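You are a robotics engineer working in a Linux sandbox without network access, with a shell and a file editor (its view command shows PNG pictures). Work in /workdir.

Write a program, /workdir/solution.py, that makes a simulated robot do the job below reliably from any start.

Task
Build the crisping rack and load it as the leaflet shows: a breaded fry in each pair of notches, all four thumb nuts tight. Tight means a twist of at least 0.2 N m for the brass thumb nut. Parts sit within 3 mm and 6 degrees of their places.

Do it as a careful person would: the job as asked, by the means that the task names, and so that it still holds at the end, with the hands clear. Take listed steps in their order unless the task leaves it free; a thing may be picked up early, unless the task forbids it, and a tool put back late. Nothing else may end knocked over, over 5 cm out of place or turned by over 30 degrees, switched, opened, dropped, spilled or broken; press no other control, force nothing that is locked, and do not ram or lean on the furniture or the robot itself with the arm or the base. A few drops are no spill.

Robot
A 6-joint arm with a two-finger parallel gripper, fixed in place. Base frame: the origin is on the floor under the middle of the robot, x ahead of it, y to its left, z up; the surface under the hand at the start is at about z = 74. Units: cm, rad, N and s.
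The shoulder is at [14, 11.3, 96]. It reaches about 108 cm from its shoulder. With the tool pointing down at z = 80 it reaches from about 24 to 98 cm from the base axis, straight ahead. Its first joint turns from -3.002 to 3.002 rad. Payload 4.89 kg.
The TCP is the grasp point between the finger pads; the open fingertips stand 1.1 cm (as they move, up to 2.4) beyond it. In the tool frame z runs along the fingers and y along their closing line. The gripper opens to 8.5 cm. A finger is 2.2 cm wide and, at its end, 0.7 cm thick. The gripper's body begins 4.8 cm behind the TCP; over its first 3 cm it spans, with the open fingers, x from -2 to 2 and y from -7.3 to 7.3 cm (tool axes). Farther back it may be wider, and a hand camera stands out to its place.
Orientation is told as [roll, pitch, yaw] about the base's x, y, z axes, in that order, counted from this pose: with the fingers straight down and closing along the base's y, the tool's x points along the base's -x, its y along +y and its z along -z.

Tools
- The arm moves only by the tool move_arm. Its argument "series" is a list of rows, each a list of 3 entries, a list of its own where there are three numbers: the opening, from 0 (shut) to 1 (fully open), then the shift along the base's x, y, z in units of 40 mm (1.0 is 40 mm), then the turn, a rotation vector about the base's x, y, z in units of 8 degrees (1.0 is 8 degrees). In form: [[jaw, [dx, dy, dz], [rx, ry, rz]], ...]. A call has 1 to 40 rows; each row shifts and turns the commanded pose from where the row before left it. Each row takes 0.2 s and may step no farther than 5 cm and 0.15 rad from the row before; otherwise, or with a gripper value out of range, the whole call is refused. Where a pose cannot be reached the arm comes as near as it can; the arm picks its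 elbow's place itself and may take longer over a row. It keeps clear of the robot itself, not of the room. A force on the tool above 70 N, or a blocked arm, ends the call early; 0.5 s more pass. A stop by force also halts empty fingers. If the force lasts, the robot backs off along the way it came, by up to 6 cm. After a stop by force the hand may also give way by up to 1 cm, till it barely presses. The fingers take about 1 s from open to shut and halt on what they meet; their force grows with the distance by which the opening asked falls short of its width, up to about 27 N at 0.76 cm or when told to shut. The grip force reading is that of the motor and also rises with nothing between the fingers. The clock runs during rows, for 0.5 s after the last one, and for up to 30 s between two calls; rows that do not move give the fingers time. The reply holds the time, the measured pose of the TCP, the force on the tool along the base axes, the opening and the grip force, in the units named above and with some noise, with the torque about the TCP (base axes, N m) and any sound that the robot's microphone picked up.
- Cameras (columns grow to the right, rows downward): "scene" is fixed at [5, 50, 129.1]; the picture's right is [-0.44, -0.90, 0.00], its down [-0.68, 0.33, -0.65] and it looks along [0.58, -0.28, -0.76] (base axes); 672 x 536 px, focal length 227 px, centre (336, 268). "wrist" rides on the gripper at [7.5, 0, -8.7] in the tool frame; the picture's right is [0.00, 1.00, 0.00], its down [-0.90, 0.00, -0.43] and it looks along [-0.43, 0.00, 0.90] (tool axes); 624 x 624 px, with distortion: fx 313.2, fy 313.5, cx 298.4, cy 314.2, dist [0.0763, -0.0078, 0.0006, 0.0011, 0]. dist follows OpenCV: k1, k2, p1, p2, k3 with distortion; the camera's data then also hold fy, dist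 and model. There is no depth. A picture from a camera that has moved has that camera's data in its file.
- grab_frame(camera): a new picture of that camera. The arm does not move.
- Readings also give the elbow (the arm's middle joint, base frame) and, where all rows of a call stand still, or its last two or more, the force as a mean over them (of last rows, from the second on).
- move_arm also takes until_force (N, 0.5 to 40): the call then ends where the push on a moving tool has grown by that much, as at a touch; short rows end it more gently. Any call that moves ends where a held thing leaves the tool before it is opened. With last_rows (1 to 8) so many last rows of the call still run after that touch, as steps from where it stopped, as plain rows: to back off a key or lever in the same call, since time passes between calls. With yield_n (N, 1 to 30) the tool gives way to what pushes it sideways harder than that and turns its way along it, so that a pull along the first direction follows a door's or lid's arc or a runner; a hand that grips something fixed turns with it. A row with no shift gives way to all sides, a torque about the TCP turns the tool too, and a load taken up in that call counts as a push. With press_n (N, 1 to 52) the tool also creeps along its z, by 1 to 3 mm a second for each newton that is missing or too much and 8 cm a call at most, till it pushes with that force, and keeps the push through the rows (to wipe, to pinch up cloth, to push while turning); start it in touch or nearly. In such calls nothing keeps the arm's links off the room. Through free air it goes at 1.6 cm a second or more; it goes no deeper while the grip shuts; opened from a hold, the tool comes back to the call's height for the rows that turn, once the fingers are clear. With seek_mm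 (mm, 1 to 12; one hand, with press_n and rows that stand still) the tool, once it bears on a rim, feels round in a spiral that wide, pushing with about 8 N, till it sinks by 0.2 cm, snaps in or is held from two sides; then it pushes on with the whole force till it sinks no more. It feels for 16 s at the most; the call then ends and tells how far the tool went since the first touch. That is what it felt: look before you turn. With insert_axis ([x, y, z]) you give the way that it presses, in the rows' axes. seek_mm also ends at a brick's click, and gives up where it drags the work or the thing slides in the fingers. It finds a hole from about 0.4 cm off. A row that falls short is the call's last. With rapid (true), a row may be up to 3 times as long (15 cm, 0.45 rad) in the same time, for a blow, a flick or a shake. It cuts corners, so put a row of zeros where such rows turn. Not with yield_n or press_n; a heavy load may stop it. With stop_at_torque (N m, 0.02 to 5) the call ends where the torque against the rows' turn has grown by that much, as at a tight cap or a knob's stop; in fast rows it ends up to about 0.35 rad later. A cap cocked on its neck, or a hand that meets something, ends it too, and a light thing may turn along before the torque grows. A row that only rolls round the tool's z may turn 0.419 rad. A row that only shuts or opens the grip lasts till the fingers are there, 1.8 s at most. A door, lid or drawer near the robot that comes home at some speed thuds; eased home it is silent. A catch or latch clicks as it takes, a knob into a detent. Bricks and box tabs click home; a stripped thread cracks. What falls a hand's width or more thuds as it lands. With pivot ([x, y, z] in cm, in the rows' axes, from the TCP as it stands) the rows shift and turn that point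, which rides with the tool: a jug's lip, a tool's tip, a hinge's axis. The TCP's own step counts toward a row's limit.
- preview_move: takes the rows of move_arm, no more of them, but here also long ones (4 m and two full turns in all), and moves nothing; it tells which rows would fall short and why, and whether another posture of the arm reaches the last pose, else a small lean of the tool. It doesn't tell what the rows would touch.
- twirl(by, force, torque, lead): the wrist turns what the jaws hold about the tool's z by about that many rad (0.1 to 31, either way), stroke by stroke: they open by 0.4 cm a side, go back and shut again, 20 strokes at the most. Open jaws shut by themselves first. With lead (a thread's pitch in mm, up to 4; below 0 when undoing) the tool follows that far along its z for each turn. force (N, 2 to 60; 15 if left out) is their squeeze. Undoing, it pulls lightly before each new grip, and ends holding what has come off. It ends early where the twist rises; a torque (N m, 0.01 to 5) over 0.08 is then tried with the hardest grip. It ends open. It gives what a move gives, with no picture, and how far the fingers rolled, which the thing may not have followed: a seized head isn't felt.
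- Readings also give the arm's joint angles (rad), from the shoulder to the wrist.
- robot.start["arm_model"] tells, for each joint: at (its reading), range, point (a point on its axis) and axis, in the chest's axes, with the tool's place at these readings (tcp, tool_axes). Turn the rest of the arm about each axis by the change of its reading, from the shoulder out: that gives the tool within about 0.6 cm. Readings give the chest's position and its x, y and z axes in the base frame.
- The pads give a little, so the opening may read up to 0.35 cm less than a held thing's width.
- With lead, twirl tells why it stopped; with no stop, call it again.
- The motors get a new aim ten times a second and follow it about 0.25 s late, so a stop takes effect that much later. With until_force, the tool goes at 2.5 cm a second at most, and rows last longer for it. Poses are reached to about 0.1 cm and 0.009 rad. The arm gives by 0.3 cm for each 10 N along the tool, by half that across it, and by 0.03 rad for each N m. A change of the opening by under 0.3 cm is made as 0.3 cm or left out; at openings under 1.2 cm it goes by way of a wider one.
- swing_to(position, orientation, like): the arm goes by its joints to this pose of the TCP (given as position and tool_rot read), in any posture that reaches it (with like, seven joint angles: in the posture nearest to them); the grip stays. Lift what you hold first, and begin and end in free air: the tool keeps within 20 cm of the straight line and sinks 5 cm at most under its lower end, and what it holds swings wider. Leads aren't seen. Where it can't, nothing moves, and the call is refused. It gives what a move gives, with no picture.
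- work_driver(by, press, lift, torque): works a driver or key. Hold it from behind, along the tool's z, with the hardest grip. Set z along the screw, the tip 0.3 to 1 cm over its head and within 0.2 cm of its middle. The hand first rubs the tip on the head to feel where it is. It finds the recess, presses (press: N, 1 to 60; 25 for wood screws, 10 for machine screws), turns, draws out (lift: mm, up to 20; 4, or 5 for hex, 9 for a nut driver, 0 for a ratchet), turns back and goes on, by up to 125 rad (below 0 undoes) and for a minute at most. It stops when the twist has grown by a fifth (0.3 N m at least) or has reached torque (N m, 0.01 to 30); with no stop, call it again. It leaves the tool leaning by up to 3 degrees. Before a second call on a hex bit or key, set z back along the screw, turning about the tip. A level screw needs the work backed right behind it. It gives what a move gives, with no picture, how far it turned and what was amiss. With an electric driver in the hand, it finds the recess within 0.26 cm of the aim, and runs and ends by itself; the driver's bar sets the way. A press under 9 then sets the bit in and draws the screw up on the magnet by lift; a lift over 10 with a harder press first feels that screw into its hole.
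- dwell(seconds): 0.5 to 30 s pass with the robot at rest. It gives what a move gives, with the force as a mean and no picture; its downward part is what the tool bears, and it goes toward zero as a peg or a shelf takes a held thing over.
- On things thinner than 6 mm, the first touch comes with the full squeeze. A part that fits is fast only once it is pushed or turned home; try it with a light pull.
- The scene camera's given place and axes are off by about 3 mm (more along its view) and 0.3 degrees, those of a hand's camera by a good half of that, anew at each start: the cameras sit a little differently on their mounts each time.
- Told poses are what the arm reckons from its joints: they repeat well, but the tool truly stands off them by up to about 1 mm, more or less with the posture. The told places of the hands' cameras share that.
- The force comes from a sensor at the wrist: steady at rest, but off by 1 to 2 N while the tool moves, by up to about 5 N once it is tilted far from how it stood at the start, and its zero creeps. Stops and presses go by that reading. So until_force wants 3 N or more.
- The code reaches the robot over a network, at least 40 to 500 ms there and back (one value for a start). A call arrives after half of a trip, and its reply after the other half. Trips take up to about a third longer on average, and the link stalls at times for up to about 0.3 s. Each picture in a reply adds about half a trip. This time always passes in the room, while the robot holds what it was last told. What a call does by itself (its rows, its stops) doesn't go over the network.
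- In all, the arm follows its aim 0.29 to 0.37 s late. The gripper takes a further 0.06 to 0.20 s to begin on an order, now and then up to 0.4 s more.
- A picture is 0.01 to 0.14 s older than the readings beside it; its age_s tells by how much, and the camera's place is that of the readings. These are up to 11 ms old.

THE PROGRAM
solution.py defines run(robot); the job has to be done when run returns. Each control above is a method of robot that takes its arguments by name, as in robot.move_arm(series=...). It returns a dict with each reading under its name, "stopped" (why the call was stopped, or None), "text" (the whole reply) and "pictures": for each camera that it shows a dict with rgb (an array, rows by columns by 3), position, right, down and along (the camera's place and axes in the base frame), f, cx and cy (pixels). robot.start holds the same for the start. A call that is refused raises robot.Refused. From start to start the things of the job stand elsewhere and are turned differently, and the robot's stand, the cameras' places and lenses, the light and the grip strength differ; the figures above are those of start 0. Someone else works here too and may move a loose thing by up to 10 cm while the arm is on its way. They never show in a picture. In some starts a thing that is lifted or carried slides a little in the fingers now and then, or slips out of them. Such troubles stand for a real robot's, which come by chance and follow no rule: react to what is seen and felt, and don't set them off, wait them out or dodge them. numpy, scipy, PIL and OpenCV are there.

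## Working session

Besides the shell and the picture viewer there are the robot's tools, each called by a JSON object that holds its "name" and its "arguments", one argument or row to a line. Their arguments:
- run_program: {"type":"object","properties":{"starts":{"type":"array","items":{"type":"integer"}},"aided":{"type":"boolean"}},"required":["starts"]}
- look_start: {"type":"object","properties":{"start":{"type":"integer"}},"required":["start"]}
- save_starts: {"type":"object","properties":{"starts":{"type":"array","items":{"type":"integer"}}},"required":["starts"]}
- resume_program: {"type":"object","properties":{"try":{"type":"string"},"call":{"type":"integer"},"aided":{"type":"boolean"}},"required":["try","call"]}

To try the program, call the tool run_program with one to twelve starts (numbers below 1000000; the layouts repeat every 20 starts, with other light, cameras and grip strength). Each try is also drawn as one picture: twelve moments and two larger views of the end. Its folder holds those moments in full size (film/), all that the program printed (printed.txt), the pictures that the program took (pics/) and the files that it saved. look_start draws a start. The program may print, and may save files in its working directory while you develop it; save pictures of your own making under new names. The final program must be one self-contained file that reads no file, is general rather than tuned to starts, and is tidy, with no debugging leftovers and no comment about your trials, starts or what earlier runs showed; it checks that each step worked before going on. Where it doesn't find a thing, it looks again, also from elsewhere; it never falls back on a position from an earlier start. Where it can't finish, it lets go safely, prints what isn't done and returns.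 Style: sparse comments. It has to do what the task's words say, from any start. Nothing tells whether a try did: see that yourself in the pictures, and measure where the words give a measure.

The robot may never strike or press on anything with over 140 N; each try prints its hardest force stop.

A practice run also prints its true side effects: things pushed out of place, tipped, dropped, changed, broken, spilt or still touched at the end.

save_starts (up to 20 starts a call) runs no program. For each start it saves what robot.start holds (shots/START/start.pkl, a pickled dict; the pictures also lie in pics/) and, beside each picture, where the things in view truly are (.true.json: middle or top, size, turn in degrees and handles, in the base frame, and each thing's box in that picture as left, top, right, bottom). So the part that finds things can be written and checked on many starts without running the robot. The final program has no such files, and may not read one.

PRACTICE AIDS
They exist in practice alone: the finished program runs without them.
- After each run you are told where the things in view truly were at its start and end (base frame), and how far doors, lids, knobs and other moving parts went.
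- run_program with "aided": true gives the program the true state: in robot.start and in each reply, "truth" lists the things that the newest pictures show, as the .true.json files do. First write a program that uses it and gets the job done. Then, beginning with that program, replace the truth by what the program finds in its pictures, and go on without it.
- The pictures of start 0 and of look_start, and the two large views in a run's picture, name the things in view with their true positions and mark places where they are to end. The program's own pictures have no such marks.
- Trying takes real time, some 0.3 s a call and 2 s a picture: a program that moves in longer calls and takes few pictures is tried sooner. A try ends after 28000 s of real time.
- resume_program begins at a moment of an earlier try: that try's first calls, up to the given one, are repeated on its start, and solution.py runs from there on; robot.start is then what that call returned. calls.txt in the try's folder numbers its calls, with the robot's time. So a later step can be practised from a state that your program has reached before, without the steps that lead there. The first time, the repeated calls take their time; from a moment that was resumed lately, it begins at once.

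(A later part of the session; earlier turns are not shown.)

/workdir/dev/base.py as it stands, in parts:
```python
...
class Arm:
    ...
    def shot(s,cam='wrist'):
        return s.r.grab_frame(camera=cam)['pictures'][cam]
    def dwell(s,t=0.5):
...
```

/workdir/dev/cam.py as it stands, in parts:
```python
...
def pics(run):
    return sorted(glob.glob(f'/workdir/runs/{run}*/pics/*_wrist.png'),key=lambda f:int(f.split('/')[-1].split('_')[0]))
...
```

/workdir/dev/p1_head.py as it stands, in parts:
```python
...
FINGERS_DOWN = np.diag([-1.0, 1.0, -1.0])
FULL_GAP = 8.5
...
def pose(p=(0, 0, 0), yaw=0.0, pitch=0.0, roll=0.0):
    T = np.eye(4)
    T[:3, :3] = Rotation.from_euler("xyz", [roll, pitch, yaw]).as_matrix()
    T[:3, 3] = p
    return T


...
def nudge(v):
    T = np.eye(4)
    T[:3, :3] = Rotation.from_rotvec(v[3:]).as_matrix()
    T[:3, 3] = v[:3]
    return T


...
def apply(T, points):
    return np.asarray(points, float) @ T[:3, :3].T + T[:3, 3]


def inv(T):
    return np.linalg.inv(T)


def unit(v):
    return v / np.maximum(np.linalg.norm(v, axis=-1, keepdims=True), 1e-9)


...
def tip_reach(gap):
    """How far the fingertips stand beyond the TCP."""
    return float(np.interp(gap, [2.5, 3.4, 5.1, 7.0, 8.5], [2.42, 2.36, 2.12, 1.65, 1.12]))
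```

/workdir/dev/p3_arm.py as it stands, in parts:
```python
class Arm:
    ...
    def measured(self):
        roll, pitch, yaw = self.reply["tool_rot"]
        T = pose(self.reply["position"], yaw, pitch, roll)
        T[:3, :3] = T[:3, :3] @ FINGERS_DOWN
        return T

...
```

```bash
cd /workdir; cat dev/cam.py dev/mo.py; ls runs/008_start7 runs/008_start7/pics; cat runs/008_start7/truth.json | head -c 2500
```

```text
import numpy as np, cv2, json, glob
class Cam:
    def __init__(s,d,rgb=None):
        s.c=np.array(d['position'],float)
        M=np.array([d['right'],d['down'],d['along']],float)
        u,_,v=np.linalg.svd(M); s.M=u@v
        s.fx=d['f']; s.fy=d.get('fy',d['f']); s.cx=d['cx']; s.cy=d['cy']
        s.k=np.array(d.get('dist',[0]*5),float); s.rgb=rgb
    def proj(s,P):
        q=(np.asarray(P,float)-s.c)@s.M.T
        x=q[...,0]/q[...,2]; y=q[...,1]/q[...,2]; r=x*x+y*y
        k1,k2,p1,p2,k3=s.k; g=1+r*(k1+r*(k2+r*k3))
        return np.stack([s.fx*(x*g+2*p1*x*y+p2*(r+2*x*x))+s.cx, s.fy*(y*g+p1*(r+2*y*y)+2*p2*x*y)+s.cy],-1)
    def ray(s,uv):
        uv=np.asarray(uv,float)
        K=np.array([[s.fx,0,s.cx],[0,s.fy,s.cy],[0,0,1]])
        n=cv2.undistortPointsIter(uv.reshape(-1,1,2),K,s.k,None,None,(3,30,1e-9)).reshape(uv.shape)
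        return np.concatenate([n,np.ones(uv.shape[:-1]+(1,))],-1)@s.M
    def hit(s,uv,z):
        d=s.ray(uv); return s.c+d*((z-s.c[2])/d[...,2])[...,None]
    def ortho(s,c,yaw,z,w,h,res):
        u=np.array([np.cos(yaw),np.sin(yaw),0]); v=np.array([np.sin(yaw),-np.cos(yaw),0])
        a=(np.arange(int(w/res))-(int(w/res)-1)/2)*res; b=(np.arange(int(h/res))-(int(h/res)-1)/2)*res
        P=np.array([c[0],c[1],z])+a[None,:,None]*u+b[:,None,None]*v
        m=s.proj(P).astype(np.float32)
        return cv2.remap(s.rgb,m[...,0],m[...,1],cv2.INTER_CUBIC)
def load(f):
    return Cam(json.load(open(f.replace('.png','.json'))),cv2.imread(f)[:,:,::-1].copy())
def pics(run):
    return sorted(glob.glob(f'/workdir/runs/{run}*/pics/*_wrist.png'),key=lambda f:int(f.split('/')[-1].split('_')[0]))
def grid(im,res,step=1.0):
    im=im.copy(); h,w=im.shape[:2]
    for k in range(-40,41):
        x=int(round((w-1)/2+k*step/res)); y=int(round((h-1)/2+k*step/res))
        if 0<=x<w: im[:12,x]=(0,255,0); im[-12:,x]=(0,255,0); cv2.putText(im,str(k),(x+2,22),0,.35,(0,255,0),1)
        if 0<=y<h: im[y,:12]=(0,255,0); im[y,-12:]=(0,255,0)
    return im
def save(im,f='/workdir/dev/a.png'): cv2.imwrite(f,im[:,:,::-1])
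import sys,glob,cv2,numpy as np
# mo.py run first count [cols] [rot]
run=sys.argv[1]; fs=sorted(glob.glob(f'runs/{run}*/pics/*_wrist.png'),key=lambda f:int(f.split('/')[-1].split('_')[0]))
a,n=int(sys.argv[2]),int(sys.argv[3]); cols=int(sys.argv[4]) if len(sys.argv)>4 else 3
ims=[]
for k,f in enumerate(fs[a:a+n]):
    im=cv2.imread(f)
    if len(sys.argv)>5: im=cv2.rotate(im,cv2.ROTATE_180)
    cv2.putText(im,f'{a+k}:'+f.split('/')[-1][:4],(5,20),0,.6,(0,255,0),2); ims.append(im)
while len(ims)%cols: ims.append(ims[0]*0)
cv2.imwrite('dev/a.png',np.vstack([np.hstack(ims[i:i+cols]) for i in range(0,len(ims),cols)]))
print(len(fs))
runs/008_start7:
calls.txt
film
film.png
pics
printed.txt
solution.py
truth.json

runs/008_start7/pics:
000_scene.json
000_scene.png
000_wrist.json
000_wrist.png
002_wrist.json
002_wrist.png
005_wrist.json
005_wrist.png
007_wrist.json
007_wrist.png
010_wrist.json
010_wrist.png
012_wrist.json
012_wrist.png
015_wrist.json
015_wrist.png
017_wrist.json
017_wrist.png
020_wrist.json
020_wrist.png
024_wrist.json
024_wrist.png
[{"name": "drip pan", "centre": [73.0, 32.3, 79.6], "size": [29.0, 17.0, 11.3], "yaw": -45.0, "tilt": 0, "foot_top_z": [74.0, 85.3]}, {"name": "notched rail", "centre": [36.9, 39.4, 74.9], "size": [25.1, 2.1, 1.8], "yaw": -39.0, "tilt": 0, "foot_top_z": [74.0, 75.8]}, {"name": "rack spacer", "centre": [62.0, 71.6, 76.0], "size": [1.9, 1.9, 4.0], "yaw": -45.0, "tilt": 0, "foot_top_z": [74.0, 78.0]}, {"name": "notched rail", "centre": [44.3, 45.3, 74.9], "size": [25.1, 2.1, 1.8], "yaw": -45.0, "tilt": 0, "foot_top_z": [74.0, 75.8]}, {"name": "rack spacer", "centre": [55.8, 55.4, 76.0], "size": [1.9, 1.9, 4.0], "yaw": -125.0, "tilt": 0, "foot_top_z": [74.0, 78.0]}, {"name": "notched rail", "centre": [47.3, 50.0, 74.9], "size": [25.1,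 2.1, 1.8], "yaw": -42.0, "tilt": 0, "foot_top_z": [74.0, 75.8]}, {"name": "rack spacer", "centre": [71.9, 51.0, 76.0], "size": [1.9, 1.9, 4.0], "yaw": -90.0, "tilt": 0, "foot_top_z": [74.0, 78.0]}, {"name": "notched rail", "centre": [50.8, 53.5, 74.9], "size": [25.1, 2.1, 1.8], "yaw": -44.0, "tilt": 0, "foot_top_z": [74.0, 75.8]}, {"name": "rack spacer", "centre": [78.4, 44.0, 76.0], "size": [1.9, 1.9, 4.0], "yaw": -35.0, "tilt": 0, "foot_top_z": [74.0, 78.0]}, {"name": "breaded fry", "centre": [87.0, 9.2, 75.3], "size": [1.8, 11.0, 1.8], "yaw": -51.0, "tilt": 0, "foot_top_z": [74.4, 76.2]}, {"name": "breaded fry", "centre": [90.2, 5.1, 75.3], "size": [1.8, 11.0, 1.8], "yaw": -55.0, "tilt": 0, "foot_top_z": [74.4, 76.2]}, {"name": "breaded fry", "centre": [93.3, 0.9, 75.3], "size": [1.8, 11.0, 1.8], "yaw": -52.0, "tilt": 0, "foot_top_z": [74.4, 76.2]}, {"name": "breaded fry", "centre": [96.5, -3.2, 75.3], "size": [1.8, 11.0, 1.8], "yaw": -56.0, "tilt": 0, "foot_top_z": [74.4, 76.2]}, {"name": "breaded fry", "centre": [97.7, 17.3, 75.3], "size": [1.8, 11.0, 1.8], "yaw": -54.0, "tilt": 0, "foot_top_z": [74.4, 76.2]}, {"name": "breaded fry", "centre": [100.8, 13.2, 75.3], "size": [1.8, 11.0, 1.8], "yaw": -50.0, "tilt": 0, "foot_top_z": [74.4, 76.2]}, {"name": "breaded fry", "centre": [104.0, 9.0, 75.3], "size": [1.8, 11.0, 1.8], "yaw": -55.0, "tilt": 0, "foot_top_z": [74.4, 76.2]}]
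```

```bash
cd /workdir; python3 dev/mo.py 008_start7 1 9 3; python3 -c "
import cv2
a=cv2.imread('dev/a.png'); cv2.imwrite('dev/a.jpg',a,[1,92])"; cat runs/008_start7/printed.txt | cut -c1-200; cat runs/008_start7/pics/002_wrist.json
```

```text
10
[ 6.01  0.   96.  ] 13.401513 81.69743910570857 9.992018999999997 24.203063000000004
(0, np.float64(74.37035767024386), 108, 0) True 7.4 [ 0.02 -0.01 -0.07] 0.001 [0.267, 0.6, 0.0, 0.942, 1.541, 1.569, -0.183] 0.181 None
(0, np.float64(74.37035767024386), 101, 90) True 10.6 [ 0.04 -0.03  0.  ] -0.006 [0.267, 0.613, 0.0, 1.101, 1.71, 1.571, -1.747] 1.752 None
(0, np.float64(74.37035767024386), 104, 150) True 3.0 [ 0.02 -0.01  0.07] 0.001 [0.267, 0.6, 0.0, 1.044, 1.646, 1.569, -2.801] 2.799 None
(0, np.float64(74.37035767024386), 101, -110) True 10.6 [ 0.   -0.08  0.17] 0.005 [0.267, 0.613, 0.0, 1.096, 1.703, 1.569, 1.731] -1.739 None
(-22, np.float64(84.37035767024386), 108, 0) True 1.2 [-0.06 -0.05  0.03] 0.003 [-0.101, 0.846, 0.0, 0.517, 1.365, 1.567, -0.169] 0.165 None
(-22, np.float64(64.37035767024386), 108, 0) True 16.0 [ 0.01 -0.01  0.05] 0.001 [-0.143, 0.335, 0.0, 1.335, 1.67, 1.576, -0.209] 0.21 None
(25, np.float64(62.37035767024386), 108, 0) True 17.7 [ 0.09 -0.04  0.09] 0.001 [0.668, 0.286, 0.0, 1.4, 1.688, 1.574, -0.218] 0.217 None
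(25, np.float64(84.37035767024386), 108, 0) True 1.2 [ 0.04 -0.04  0.04] 0.003 [0.721, 0.852, 0.0, 0.508, 1.36, 1.574, -0.169] 0.165 None
(0, np.float64(74.37035767024386), 92, 0) True 13.9 [ 0.06 -0.09  0.04] 0.002 [0.269, 0.667, 0.0, 1.246, 1.911, 1.576, -0.182] 0.181 None
{"position": [66.28, 29.01, 116.65], "right": [-0.4347, 0.9006, 0.0033], "down": [0.8138, 0.3913, 0.4296], "along": [0.3856, 0.1894, -0.903], "f": 313.2, "cx": 298.4, "cy": 314.2, "fy": 313.5, "dist": [0.0763, -0.0078, 0.0006, 0.0011, 0], "model": "radial", "age_s": 0.072}
```

View /workdir/dev/a.jpg

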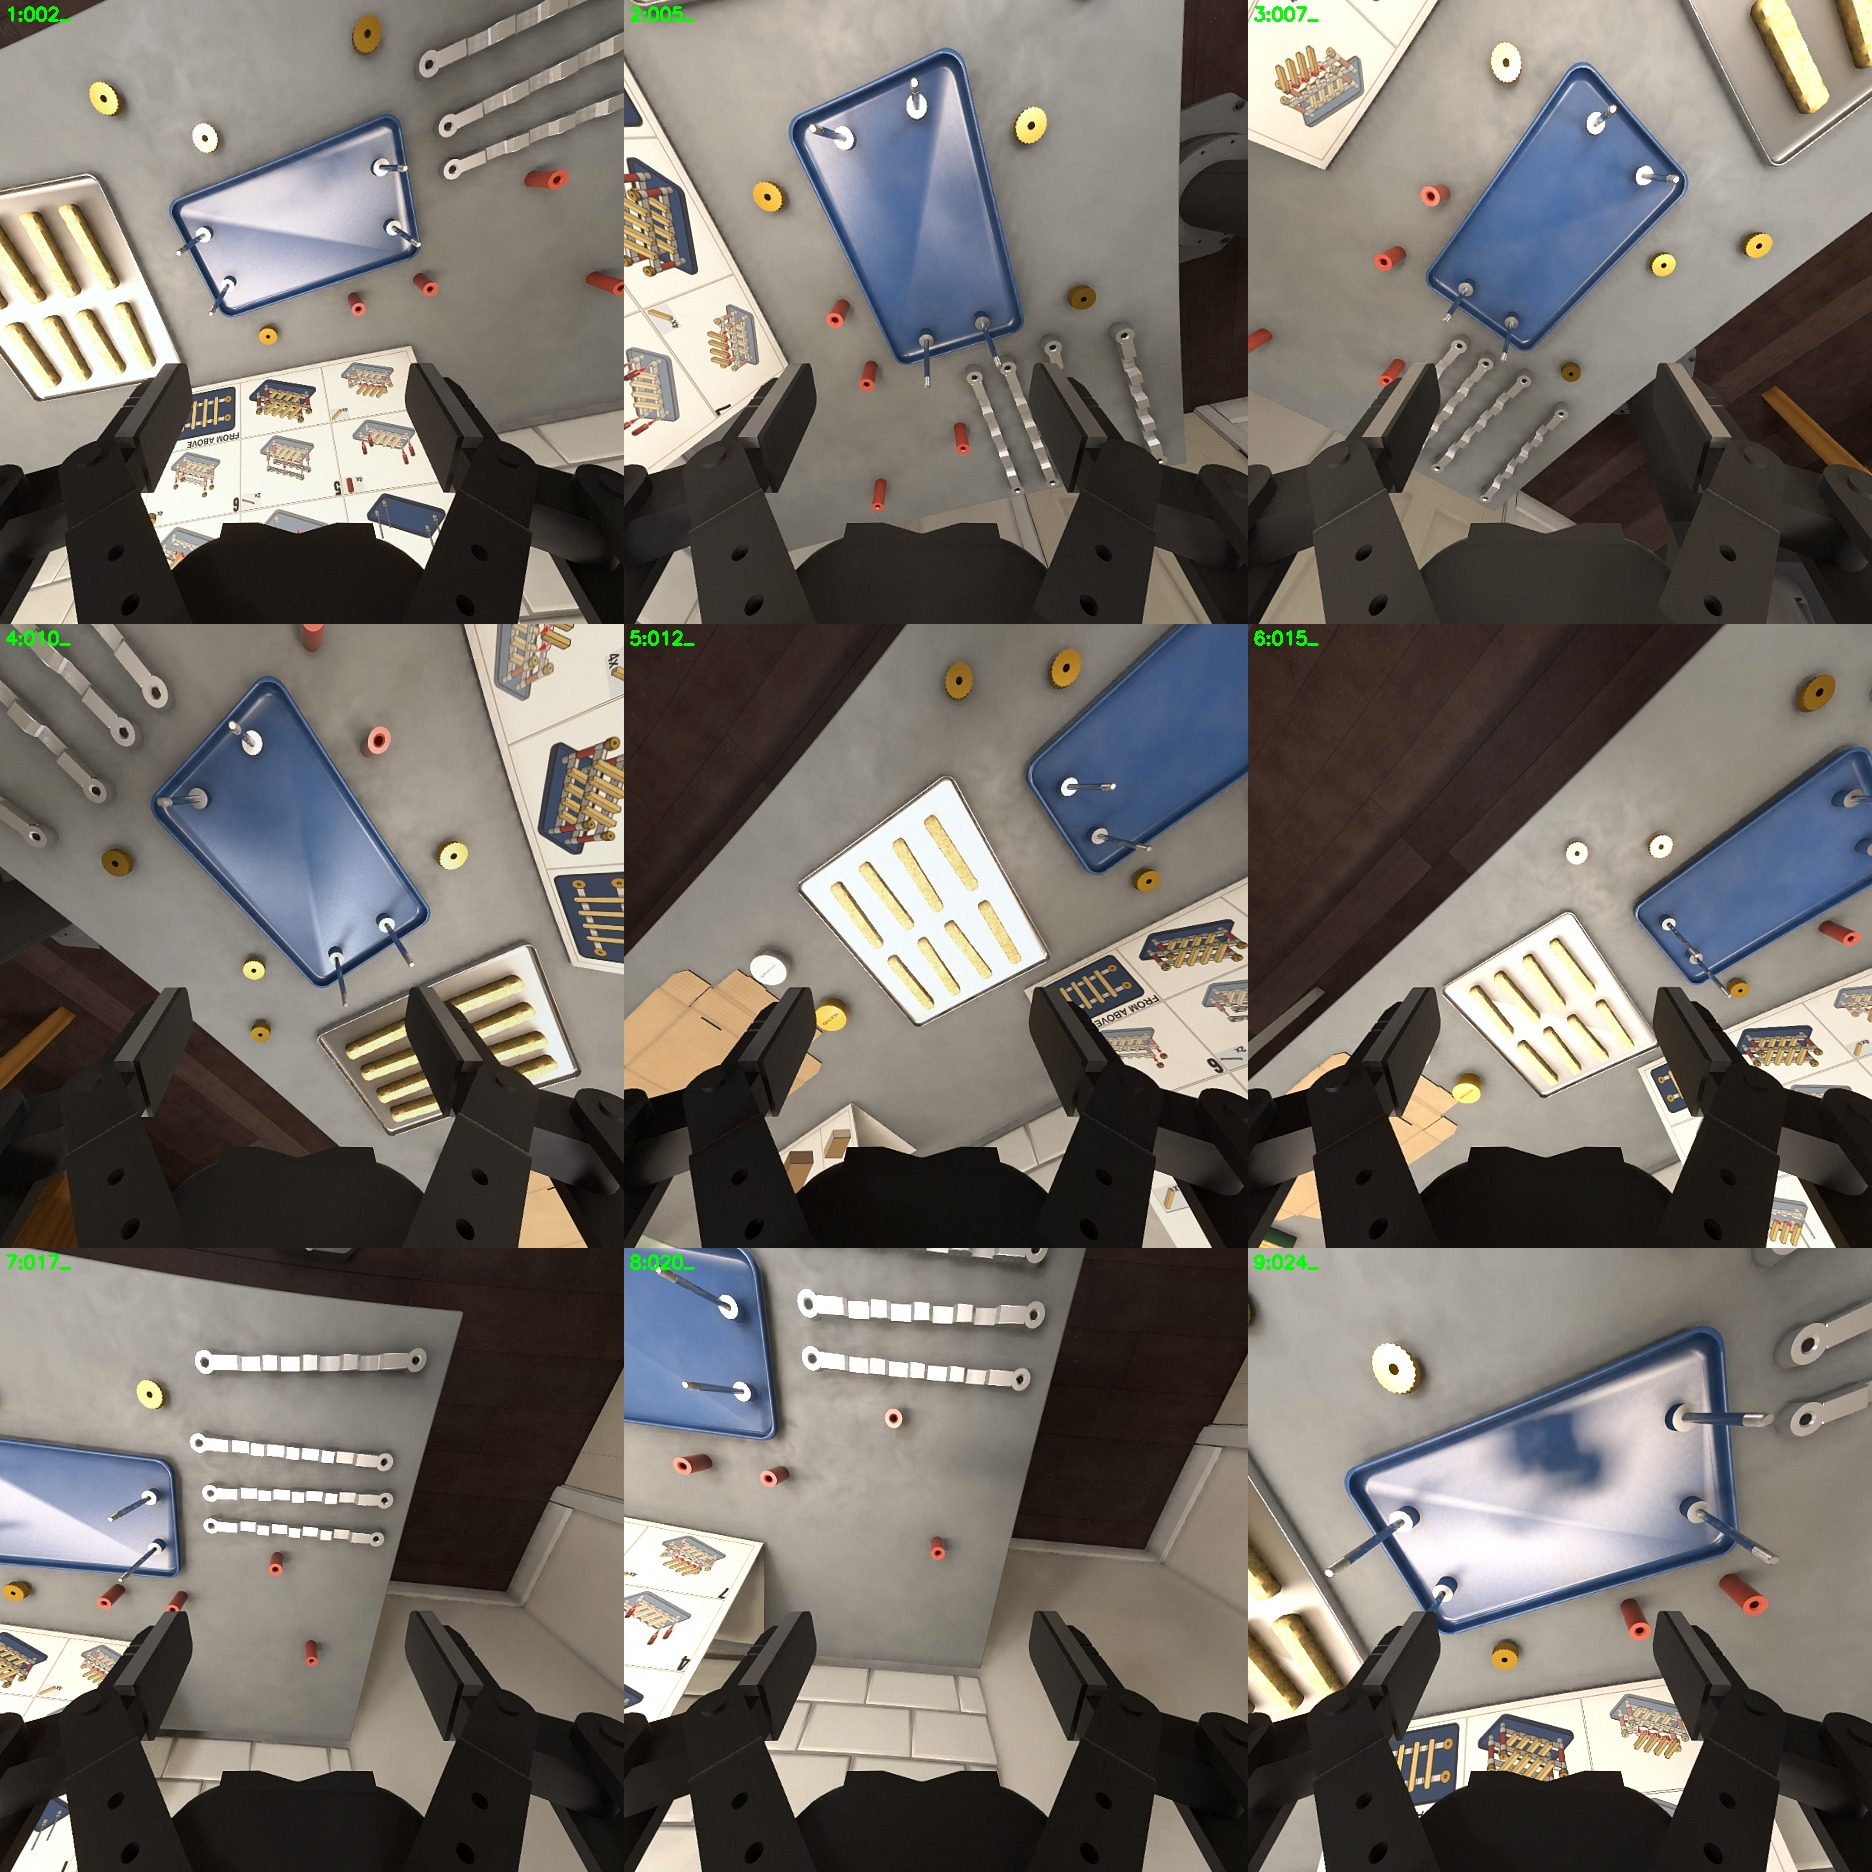

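```bash
cd /workdir; python3 - <<'E'
import sys; sys.path.insert(0,'dev')
from cam import *
rows=[]
for s in [8,11,13,18,19,4,12]:
    f=pics(f'008_start{s}/..//008_start{s}'.split('/')[0]+'/../'+f'008_start{s}') if 0 else sorted(glob.glob(f'runs/008_start{s}/pics/*_wrist.png'))
    ims=[cv2.resize(cv2.imread(f[k])[:520],(390,325),interpolation=cv2.INTER_AREA) for k in (1,2,5,7,9)]
    cv2.putText(ims[0],str(s),(5,20),0,.7,(0,255,0),2)
    rows.append(np.hstack(ims))
cv2.imwrite('dev/a.jpg',np.vstack(rows),[1,90])
E
```

```text
(no output)
```

View /workdir/dev/a.jpg

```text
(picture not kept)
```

```bash
cd /workdir; python3 - <<'E'
import sys; sys.path.insert(0,'dev')
from cam import *
f=sorted(glob.glob('runs/008_start7/pics/*_wrist.png'))
a=cv2.imread(f[9]); b=cv2.imread(f[2]); 
g=sorted(glob.glob('runs/004_start0/pics/*_wrist.png')); print(len(g))
z=lambda im,x,y:cv2.resize(im[y:y+150,x:x+200],None,fx=4,fy=4,interpolation=cv2.INTER_CUBIC)
cv2.imwrite('dev/a.jpg',np.vstack([np.hstack([z(a,340,60),z(a,70,210)]),np.hstack([z(b,160,30),z(b,240,260)])]),[1,92])
E
```

```text
19
```

View /workdir/dev/a.jpg

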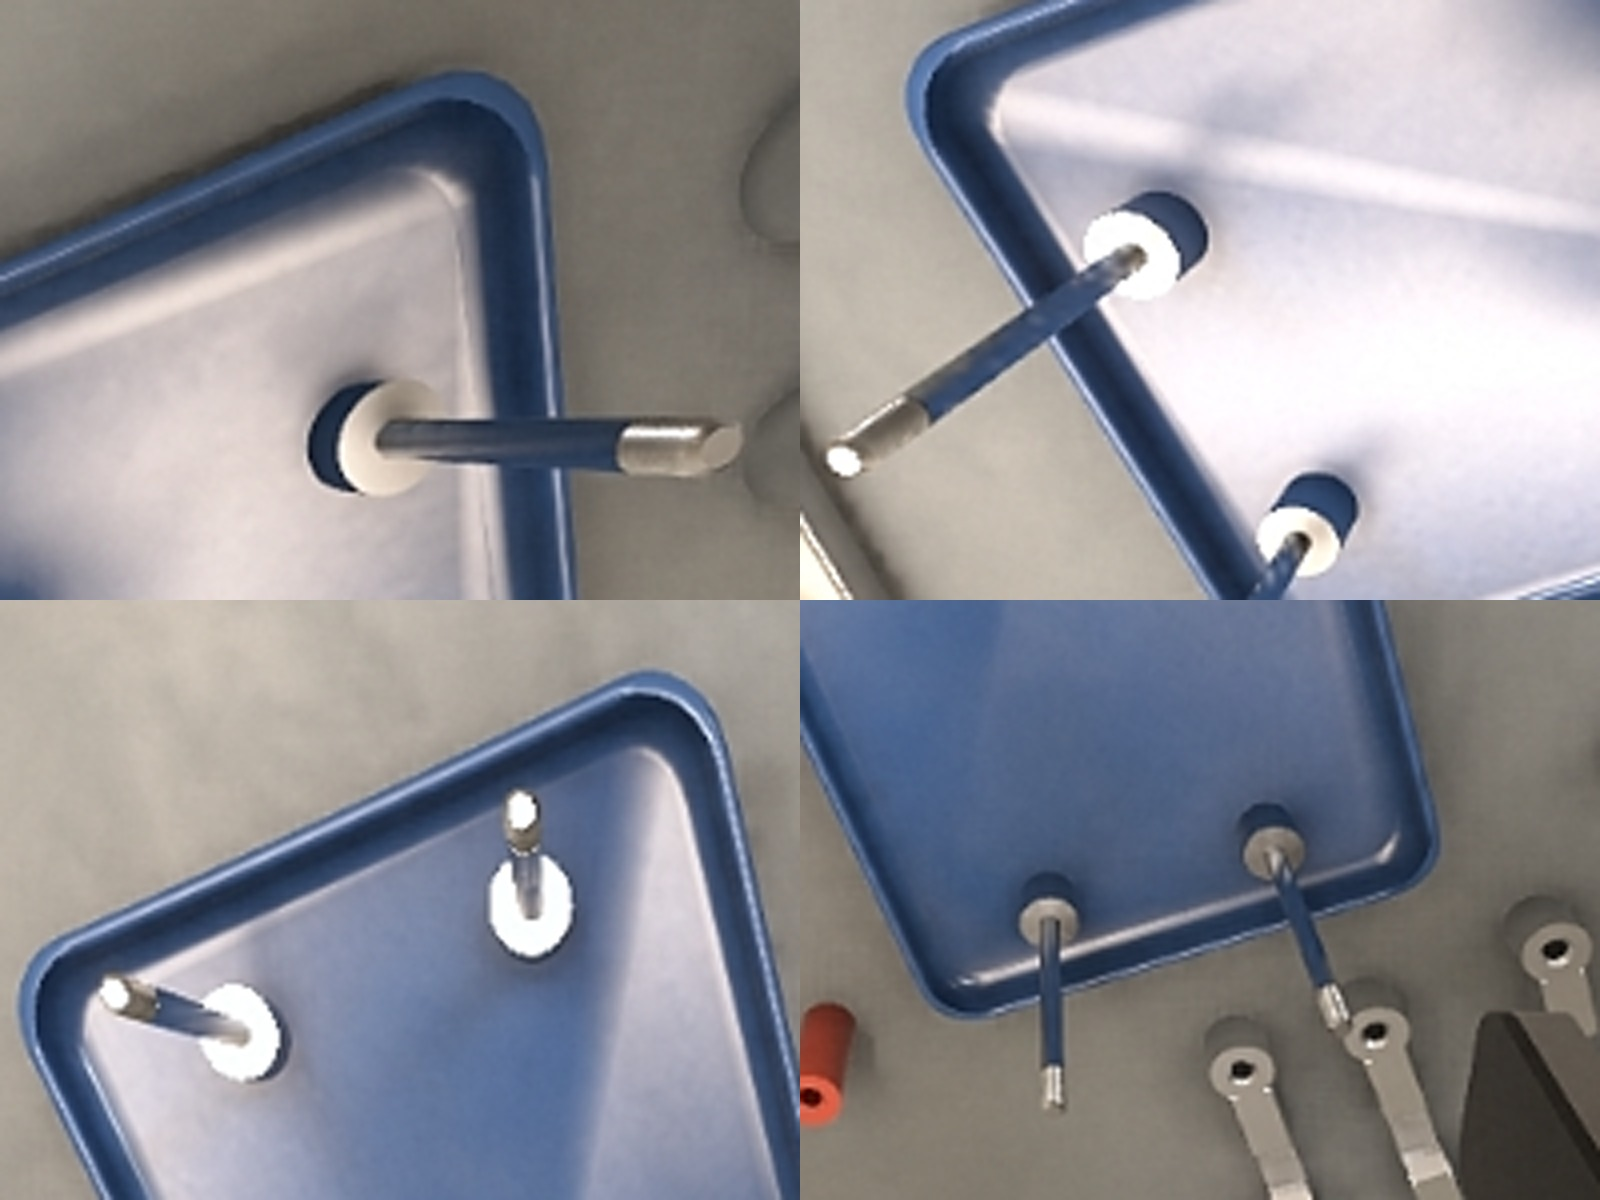

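```bash
cd /workdir; python3 - <<'E'
import sys; sys.path.insert(0,'dev')
from cam import *
g=sorted(glob.glob('runs/005_start0/pics/*_wrist.png')); print([x[-14:] for x in g])
h=sorted(glob.glob('runs/006_start0/pics/*_wrist.png')); print([x[-14:] for x in h])
print(open('runs/005_start0/printed.txt').read()[:1500])
ims=[]
for f in g[1:7]:
    im=cv2.imread(f); im=(255*(im/255.)**.6).astype(np.uint8)
    for x in range(0,624,50): cv2.line(im,(x,300),(x,623),(0,255,0),1); cv2.putText(im,str(x),(x+2,312),0,.35,(0,0,255),1)
    for y in range(350,624,50): cv2.line(im,(0,y),(623,y),(0,255,0),1); cv2.putText(im,str(y),(2,y-2),0,.35,(0,0,255),1)
    ims.append(im[300:])
cv2.imwrite('dev/a.jpg',np.vstack([np.hstack(ims[:3]),np.hstack(ims[3:])]),[1,92])
E
```

```text
['/000_wrist.png', '/033_wrist.png', '/041_wrist.png', '/048_wrist.png', '/055_wrist.png', '/062_wrist.png', '/069_wrist.png']
['/000_wrist.png', '/069_wrist.png', '/071_wrist.png', '/074_wrist.png', '/078_wrist.png', '/081_wrist.png', '/084_wrist.png', '/086_wrist.png', '/088_wrist.png', '/091_wrist.png', '/093_wrist.png', '/097_wrist.png', '/099_wrist.png']
 [35. 35. 92.] -> 4.0 [34.86, 34.95, 91.95] [-0.005, -0.003, 0.869] [0.9, -0.5, 1.1] [0.07, 0.12, 0.0] 8.51 0.1 stop=None []
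dwell 5.2 [34.9, 34.92, 91.96] [-0.004, -0.003, 0.867] [1.2, -0.3, 1.0] [0.04, 0.16, 0.0] 8.51 0.0 stop=None ['mean force: [1.04, -0.48, 0.86]']
dwell 6.3 [34.9, 34.92, 91.96] [-0.004, -0.003, 0.867] [1.2, -0.7, 0.8] [0.11, 0.16, 0.0] 8.51 0.1 stop=None ['mean force: [1.05, -0.51, 0.85]']
dwell 9.0 [34.9, 34.92, 91.96] [-0.004, -0.003, 0.867] [1.1, -0.6, 1.0] [0.09, 0.14, 0.0] 8.51 0.0 stop=None ['mean force: [1.06, -0.49, 0.86]']
fix [35. 35. 92.] -> 9.9 [35.07, 35.02, 91.96] [0.005, -0.002, 0.876] [0.4, -0.5, 0.9] [0.06, 0.06, -0.01] 8.51 0.1 stop=None []
fix [35. 35. 92.] -> 10.9 [34.97, 35.06, 91.99] [0.003, 0.007, 0.876] [0.3, -0.7, 0.6] [0.11, 0.05, 0.0] 8.51 0.1 stop=None []
fix [35. 35. 92.] -> 11.8 [34.94, 34.95, 92.06] [-0.006, -0.005, 0.867] [0.4, 0.2, 0.5] [-0.02, 0.05, 0.0] 8.51 0.1 stop=None []
dwell 13.0 [34.94, 34.96, 92.06] [-0.006, -0.005, 0.867] [0.2, 0.2, 0.5] [-0.04, 0.02, 0.0] 8.51 0.0 stop=None ['mean force: [0.2, 0.33, 0.34]']
 [35.02 35.   92.  ] -> 13.9 [35.04, 34.9, 92.06] [-0.006, -0.005, 0.867] [0.5, 0.0, -0.4] [0.0, 0.07, 0.0] 8.51 0.1 stop=None []
 [35.04 35.   92.  ] -> 14.8 [35.04, 34.9, 92.06] [-0.006, -0.005, 0.867] [0.4, -0.1, -0.2] [0.01, 0.06, 0.0] 8.51 0.1 stop=None []
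 [35.09 35.   92.  ] -> 15.8 [35.04, 34.9, 92.06] [-0.006, -0.005, 0.867] [0.7, 0.0, -0.3] [0.0, 0.11, 0.0] 8.51 0.0 stop=None []
 [35.14 35.   92. 
```

View /workdir/dev/a.jpg

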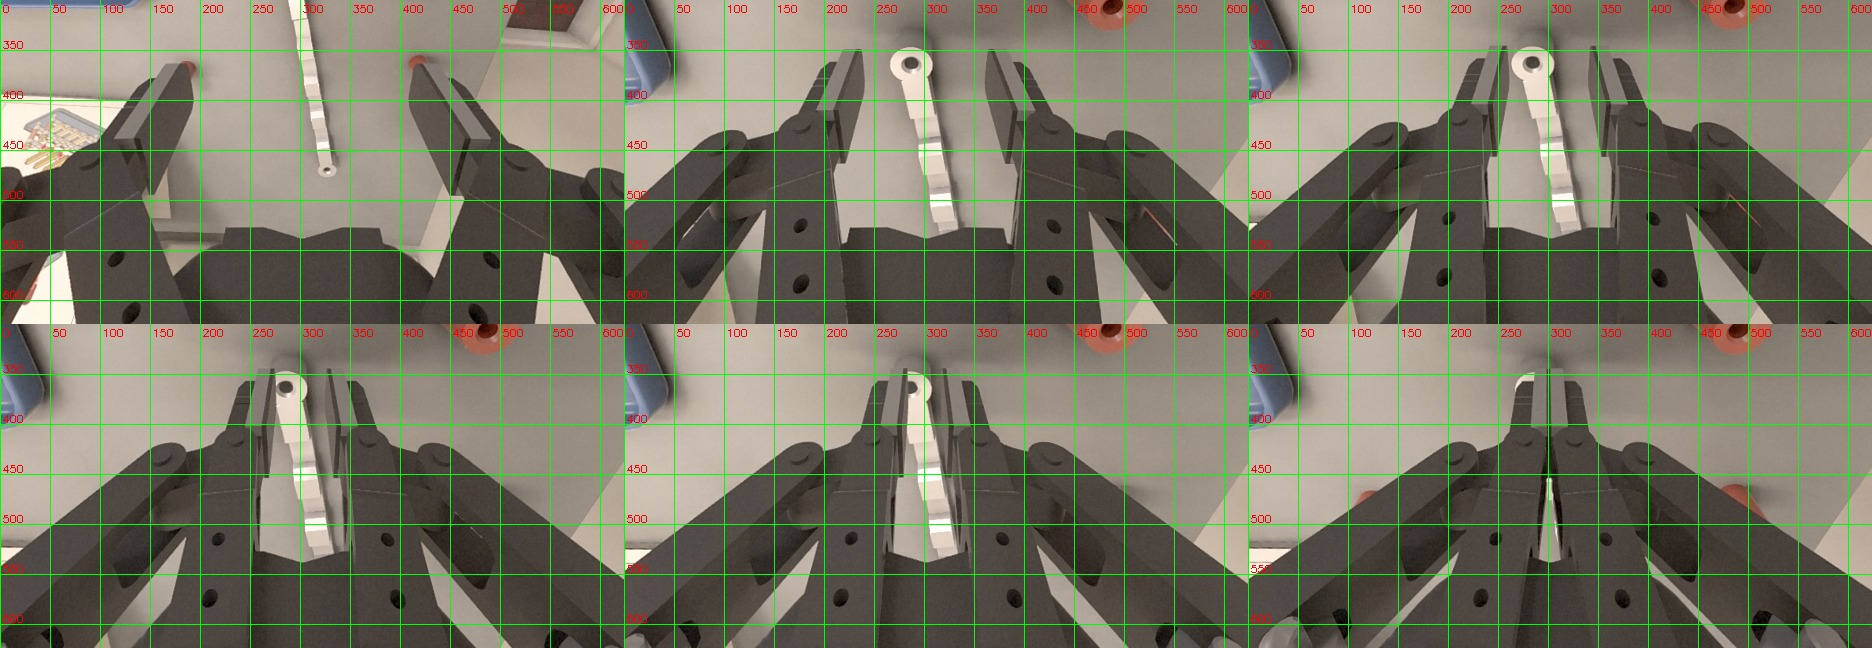

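```bash
cd /workdir; cat > dev/p2a_view.py <<'E'


def box(x, y, z):
    return np.array(list(itertools.product(x, y, z)), float)


def ring(radius, z, centre=(0, 0), n=24):
    a = np.arange(n) * 2 * np.pi / n
    return np.stack([centre[0] + radius * np.cos(a), centre[1] + radius * np.sin(a), np.full(n, z)], 1)


def hand_boxes(gap):
    """Fingers, linkage and palm as (x, y, z) ranges in the tool frame."""
    g, tip = gap / 2, tip_reach(gap)
    half = [((-1.1, 1.1), (g, g + 0.75), (tip - 1.0, tip)),
            ((-1.1, 1.1), (g, g + 1.4), (tip - 4.2, tip - 0.6)),
            ((-1.4, 1.4), (g, g + 3.1), (tip - 6.0, tip - 4.2)),
            ((-2.0, 2.0), (min(g, 2.5), 7.3), (-7.8, tip - 6.0)),
            ((-2.0, 2.0), (0.0, 3.0), (-7.8, -4.8))]
    return half + [(x, (-y[1], -y[0]), z) for x, y, z in half]


LIGHT = np.array([1.0, 1.0, 1.0]) / 3
BLUE = np.array([-1.0, 0.0, 1.0])
RED = np.array([1.0, -1.0, 0.0])
YELLOW = np.array([0.0, 1.0, -1.0])


def camera_pose(picture):
    T = pose(picture["position"])
    axes = np.array([picture["right"], picture["down"], picture["along"]], float).T
    T[:3, :3] = Rotation.from_matrix(axes).as_matrix()
    return T


class View:
    """A white-balanced picture with its camera. Pixels that the hand covers are not free."""

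    def __init__(self, picture, tool=None, gap=FULL_GAP, mount=np.eye(4)):
        self.told = camera_pose(picture)
        self.tool = tool
        self.focal = np.array([picture["f"], picture.get("fy", picture["f"])], float)
        self.centre = np.array([picture["cx"], picture["cy"]], float)
        self.dist = np.array(picture.get("dist", np.zeros(5)), float)
        self.remount(mount)
        rgb = np.asarray(picture["rgb"], np.float32)
        self.size = np.array(rgb.shape[1::-1])
        self.free = np.ones(rgb.shape[:2], np.uint8)
        if tool is not None:
            for ranges in hand_boxes(gap):
                corners = self.project(apply(tool, box(*ranges)))
                cv2.fillConvexPoly(self.free, cv2.convexHull(corners.clip(-2000, 2000).astype(np.int32)), 0)
            self.free = cv2.erode(self.free, np.ones((3, 3), np.uint8))
        pixels = rgb[::4, ::4].reshape(-1, 3)
        level = pixels.mean(1)
        grey = pixels[(np.ptp(pixels, axis=1) < 0.3 * level) & (level > 55) & (level < 235)]
        if len(grey) > 500:
            rgb = rgb / np.median(grey / grey.mean(1, keepdims=True), axis=0)
        self.rgb = cv2.GaussianBlur(rgb, (0, 0), 0.7)

    def remount(self, mount):
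        self.pose = self.told @ mount
        self.eye = self.pose[:3, 3]

    def project(self, points):
        q = (np.asarray(points, float) - self.eye) @ self.pose[:3, :3]
        depth = np.maximum(q[..., 2], 1e-3)
        x, y = (q[..., 0] / depth).clip(-2.5, 2.5), (q[..., 1] / depth).clip(-2.5, 2.5)
        k1, k2, p1, p2, k3 = self.dist
        r = x * x + y * y
        near = np.minimum(r, 3.0)
        gain = 1 + near * (k1 + near * (k2 + near * k3))
        bent = np.stack([x * gain + 2 * p1 * x * y + p2 * (r + 2 * x * x),
                         y * gain + 2 * p2 * x * y + p1 * (r + 2 * y * y)], -1)
        return bent * self.focal + self.centre

    def scale(self, point):
        """Pixels to the centimetre there."""
        return self.focal[0] / np.linalg.norm(np.asarray(point) - self.eye, axis=-1)

    def rays(self, pixels):
        flat = (np.asarray(pixels, float).reshape(-1, 1, 2) - self.centre) / self.focal
        straight = cv2.undistortPoints(flat, np.eye(3), self.dist).reshape(-1, 2)
        return unit(np.c_[straight, np.ones(len(straight))] @ self.pose[:3, :3].T)

    def hit(self, pixels, z):
        d = self.rays(pixels)
        return self.eye + d * ((z - self.eye[2]) / np.minimum(d[:, 2], -1e-3))[:, None]

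    def sample(self, pixels, image=None):
        flat = pixels.reshape(len(pixels), -1, 2).astype(np.float32)
        image = self.rgb if image is None else image
        got = cv2.remap(image, flat[..., 0], flat[..., 1], cv2.INTER_LINEAR, borderMode=cv2.BORDER_REPLICATE)
        return got.reshape(pixels.shape[:-1] + image.shape[2:])

    def shows(self, pixels):
        inside = ((pixels >= 2) & (pixels <= self.size - 3)).all(-1)
        return inside & (self.sample(pixels, self.free) > 0)

    def plan(self, centre, z, width, cell):
        """The plane at height z as seen from straight above, and where it is in view."""
        steps = np.arange(-width / 2, width / 2, cell)
        points = np.stack(np.broadcast_arrays(centre[0] + steps[None], centre[1] + steps[:, None], z), -1)
        pixels = self.project(points)
        return points, self.sample(pixels), self.shows(pixels)


class Outline:
    """The border of a convex patch or solid. The cue is higher inside, or either way if not signed."""

    def __init__(self, corners, cues, signed=True, contrast=0.03, samples=24, keep=None):
        self.corners, self.cues, self.signed = corners, np.atleast_2d(cues), signed
        self.contrast, self.samples, self.keep = contrast, samples, keep

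    def trace(self, view, T):
        """Points on the border as this view has it, with its direction there, in the thing's frame."""
        rays = apply(T, self.corners) - view.eye
        flat = rays[:, :2] / np.maximum(-rays[:, 2:], 0.5)
        order = cv2.convexHull((1000 * flat).astype(np.float32), returnPoints=False)[:, 0]
        loop = self.corners[np.r_[order, order[0]]]
        sides = np.diff(loop, axis=0)
        run = np.r_[0, np.cumsum(np.linalg.norm(sides, axis=1))]
        at = (np.arange(self.samples) + 0.5) / self.samples * run[-1]
        k = np.searchsorted(run, at) - 1
        along = unit(sides[k])
        points = loop[k] + along * (at - run[k])[:, None]
        wanted = self.keep(points, along) if self.keep else slice(None)
        return points[wanted], along[wanted]


class Edges:
    """Where a view has the outlines of a thing, searched across them from its supposed pose."""

    def __init__(self, view, outlines, T, reach):
        self.view = view
        steps = np.arange(-np.ceil(reach) - 2, np.ceil(reach) + 3)
        found = []
        for outline in outlines:
            points, along = outline.trace(view, T)
            if not len(points):
                continue
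            at = view.project(apply(T, points))
            tangent = unit(view.project(apply(T, points + 0.02 * along)) - at)
            normal = np.stack([-tangent[:, 1], tangent[:, 0]], 1)
            lines = at[:, None] + steps[None, :, None] * normal[:, None]
            colours = view.sample(lines)
            level = colours @ LIGHT
            fall = (colours[:, :-2] - colours[:, 2:]) @ outline.cues.T / (level[:, :-2] + level[:, 2:] + 30)[..., None]
            fall = (fall if outline.signed else np.abs(fall)).max(-1) / outline.contrast
            inner = fall[:, 1:-1]
            peak = (inner >= fall[:, :-2]) & (inner >= fall[:, 2:])
            merit = peak * np.tanh(inner.clip(0) / 3) / (1 + (steps[2:-2] / (0.7 * reach)) ** 2)
            k, row = merit.argmax(1), np.arange(len(at))
            a, b, c = fall[row, k], fall[row, k + 1], fall[row, k + 2]
            offset = steps[k + 2] + (0.5 * (a - c) / np.minimum(a - 2 * b + c, -1e-6)).clip(-0.5, 0.5)
            clear = view.shows(lines)
            seen = clear[:, len(steps) // 2] & clear[row, k + 1] & clear[row, k + 3]
            weight = (merit[row, k] > 0) * (b - 0.4).clip(0, 1)
            found.append(np.c_[points, normal, (at * normal).sum(1) + offset, weight][seen])
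        found = np.concatenate(found) if found else np.zeros((0, 7))
        self.points, self.normals, self.lines, self.weights = found[:, :3], found[:, 3:5], found[:, 5], found[:, 6]

    def misses(self, T):
        return (self.view.project(apply(T, self.points)) * self.normals).sum(1) - self.lines

    def support(self, T):
        close = np.abs(self.misses(T)) < max(0.8, 0.05 * self.view.scale(T[:3, 3]))
        return float(self.weights @ close), len(close)


def settle(misses, weights, x, spread, slack):
    """Robust least squares from x, with a prior of that spread about zero."""
    loose = np.flatnonzero(spread)
    x, prior = x.copy(), 1 / spread[loose] ** 2
    r = misses(x)
    J = np.stack([misses(x + 1e-4 * np.eye(len(x))[k]) - r for k in loose], 1) / 1e-4
    step = np.zeros(len(loose))
    for tolerance in (slack, slack, slack / 2, slack / 2, slack / 3):
        w = weights / (1 + ((r + J @ step) / max(tolerance, 0.5)) ** 2) ** 2
        step = -np.linalg.solve((J.T * w) @ J + np.diag(prior), (J.T * w) @ r + prior * x[loose])
    x[loose] += step
    return x


def fit(views, outlines, guess, spread, reach):
    """The pose that lays the outlines on the pictures' edges, the share of them found there and the share in view."""
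    x, spread = np.zeros(6), np.asarray(spread, float)
    for share in (1.0, 0.6, 0.3, 0.0):
        T = guess @ nudge(x)
        pixels = [max(2.0, share * reach * view.scale(T[:3, 3])) for view in views]
        edges = [Edges(view, outlines, T, n) for view, n in zip(views, pixels)]
        x = settle(lambda v: np.concatenate([e.misses(guess @ nudge(v)) for e in edges]),
                   np.concatenate([e.weights for e in edges]), x, spread, max(pixels))
    T = guess @ nudge(x)
    found, seen = np.sum([e.support(T) for e in edges], axis=0)
    return T, found / max(seen, 1), seen / len(views) / sum(len(o.trace(views[0], T)[0]) for o in outlines)
E
cat > dev/lib.py <<'E'
import glob, json, pickle, sys, time, os
import numpy as np, cv2
np.set_printoptions(precision=3,suppress=True,linewidth=170)
for _f in sorted(glob.glob('/workdir/dev/p[12]*.py')): exec(compile(open(_f).read(),_f,'exec'))
def picture(f):
    d=json.load(open(f.replace('.png','.json'))); d['rgb']=cv2.imread(f)[:,:,::-1].copy(); return d
def files(run): return sorted(glob.glob(f'/workdir/runs/{run}/pics/*_wrist.png'),key=lambda f:int(f.split('/')[-1].split('_')[0]))
_s=pickle.load(open('/workdir/shots/0/start.pkl','rb'))
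_T=pose(_s['position'],*_s['tool_rot'][::-1]); _T[:3,:3]=_T[:3,:3]@FINGERS_DOWN
CAM=inv(_T)@camera_pose(_s['pictures']['wrist'])
def load(f,gap=8.5,mount=np.eye(4)):
    p=picture(f); return View(p,camera_pose(p)@inv(CAM),gap,mount)
def truth(run): return json.load(open(f'/workdir/runs/{run}/truth.json'))
def true_pan(run):
    t=[t for t in truth(run) if t['name']=='drip pan'][0]; return pose(t['centre'][:2]+[74.0],np.radians(t['yaw']))
def canvas(v,k=2): return cv2.resize(v.rgb.clip(0,255).astype(np.uint8)[:,:,::-1],None,fx=k,fy=k,interpolation=cv2.INTER_CUBIC)
def dots(im,px,k=2,c=(0,255,0),r=1):
    for p in np.reshape(px,(-1,2)):
        if np.all(np.abs(p)<5000): cv2.circle(im,tuple(int(round(((q+.5)*k-.5)*8)) for q in p),r*8,c,-1,cv2.LINE_AA,3)
def draw(im,v,outlines,T,k=2,c=(0,255,0),r=1):
    for o in outlines:
        P=o.trace(v,T)[0]
        if len(P): dots(im,v.project(apply(T,P)),k,c,r)
def sheet(ims,cols,f='/workdir/dev/a.jpg'):
    ims=list(ims)
    while len(ims)%cols: ims.append(ims[0]*0)
    cv2.imwrite(f,np.vstack([np.hstack(ims[i:i+cols]) for i in range(0,len(ims),cols)]),[1,92])
SURVEYS=[f'008_start{s}' for s in (7,8,11,13,18,19,4,12)]
E
cat > dev/t1.py <<'E'
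exec(open('/workdir/dev/lib.py').read())
print(CAM)
def rim(a,b,c,z,rho):
    P=[]
    for su,sv in itertools.product((-1,1),repeat=2):
        for t in np.linspace(0,np.pi/2,7):
            for e in np.linspace(-1.2,1.2,9):
                r=c-rho+rho*np.cos(e)
                P.append([su*(a-c+r*np.cos(t)),sv*(b-c+r*np.sin(t)),z+rho*np.sin(e)])
    return np.array(P)
POSTS=list(itertools.product((-11.5,11.5),(-3.6,3.6)))
RIM=Outline(rim(14.5,8.5,1.5,1.4,.2),BLUE,samples=200,contrast=.04)
COL=[Outline(ring(.9,2.2,p),LIGHT,samples=16) for p in POSTS]
ims=[]
for run in SURVEYS[:1]:
    for f in files(run)[1:5]:
        v=load(f); t=time.time(); T,s,n=fit([v],[RIM]+COL,true_pan(run),[.5,.5,.5,0,0,.03],.8)
        print((inv(true_pan(run))@T)[:3,3],s,n,time.time()-t)
        im=canvas(v,1.5); draw(im,v,[RIM]+COL,T,1.5); im[cv2.resize(v.free,None,fx=1.5,fy=1.5)==0,2]=120; ims.append(im)
sheet(ims,2)
E
python3 dev/t1.py
```

```text
[[ 0.001 -0.903 -0.43   7.53 ]
 [ 1.     0.001 -0.     0.01 ]
 [ 0.001 -0.43   0.903 -8.71 ]
 [ 0.     0.     0.     1.   ]]
[ 0.116  0.219 -0.038] 0.8919433984050059 1.0 0.00797891616821289
[-0.1    0.115 -0.041] 0.8704360469633046 1.0 0.007582664489746094
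[-0.066 -0.083 -0.056] 0.8888030175916547 1.0 0.007621049880981445
[ 0.233 -0.069 -0.058] 0.8664703043347939 1.0 0.007752180099487305
```

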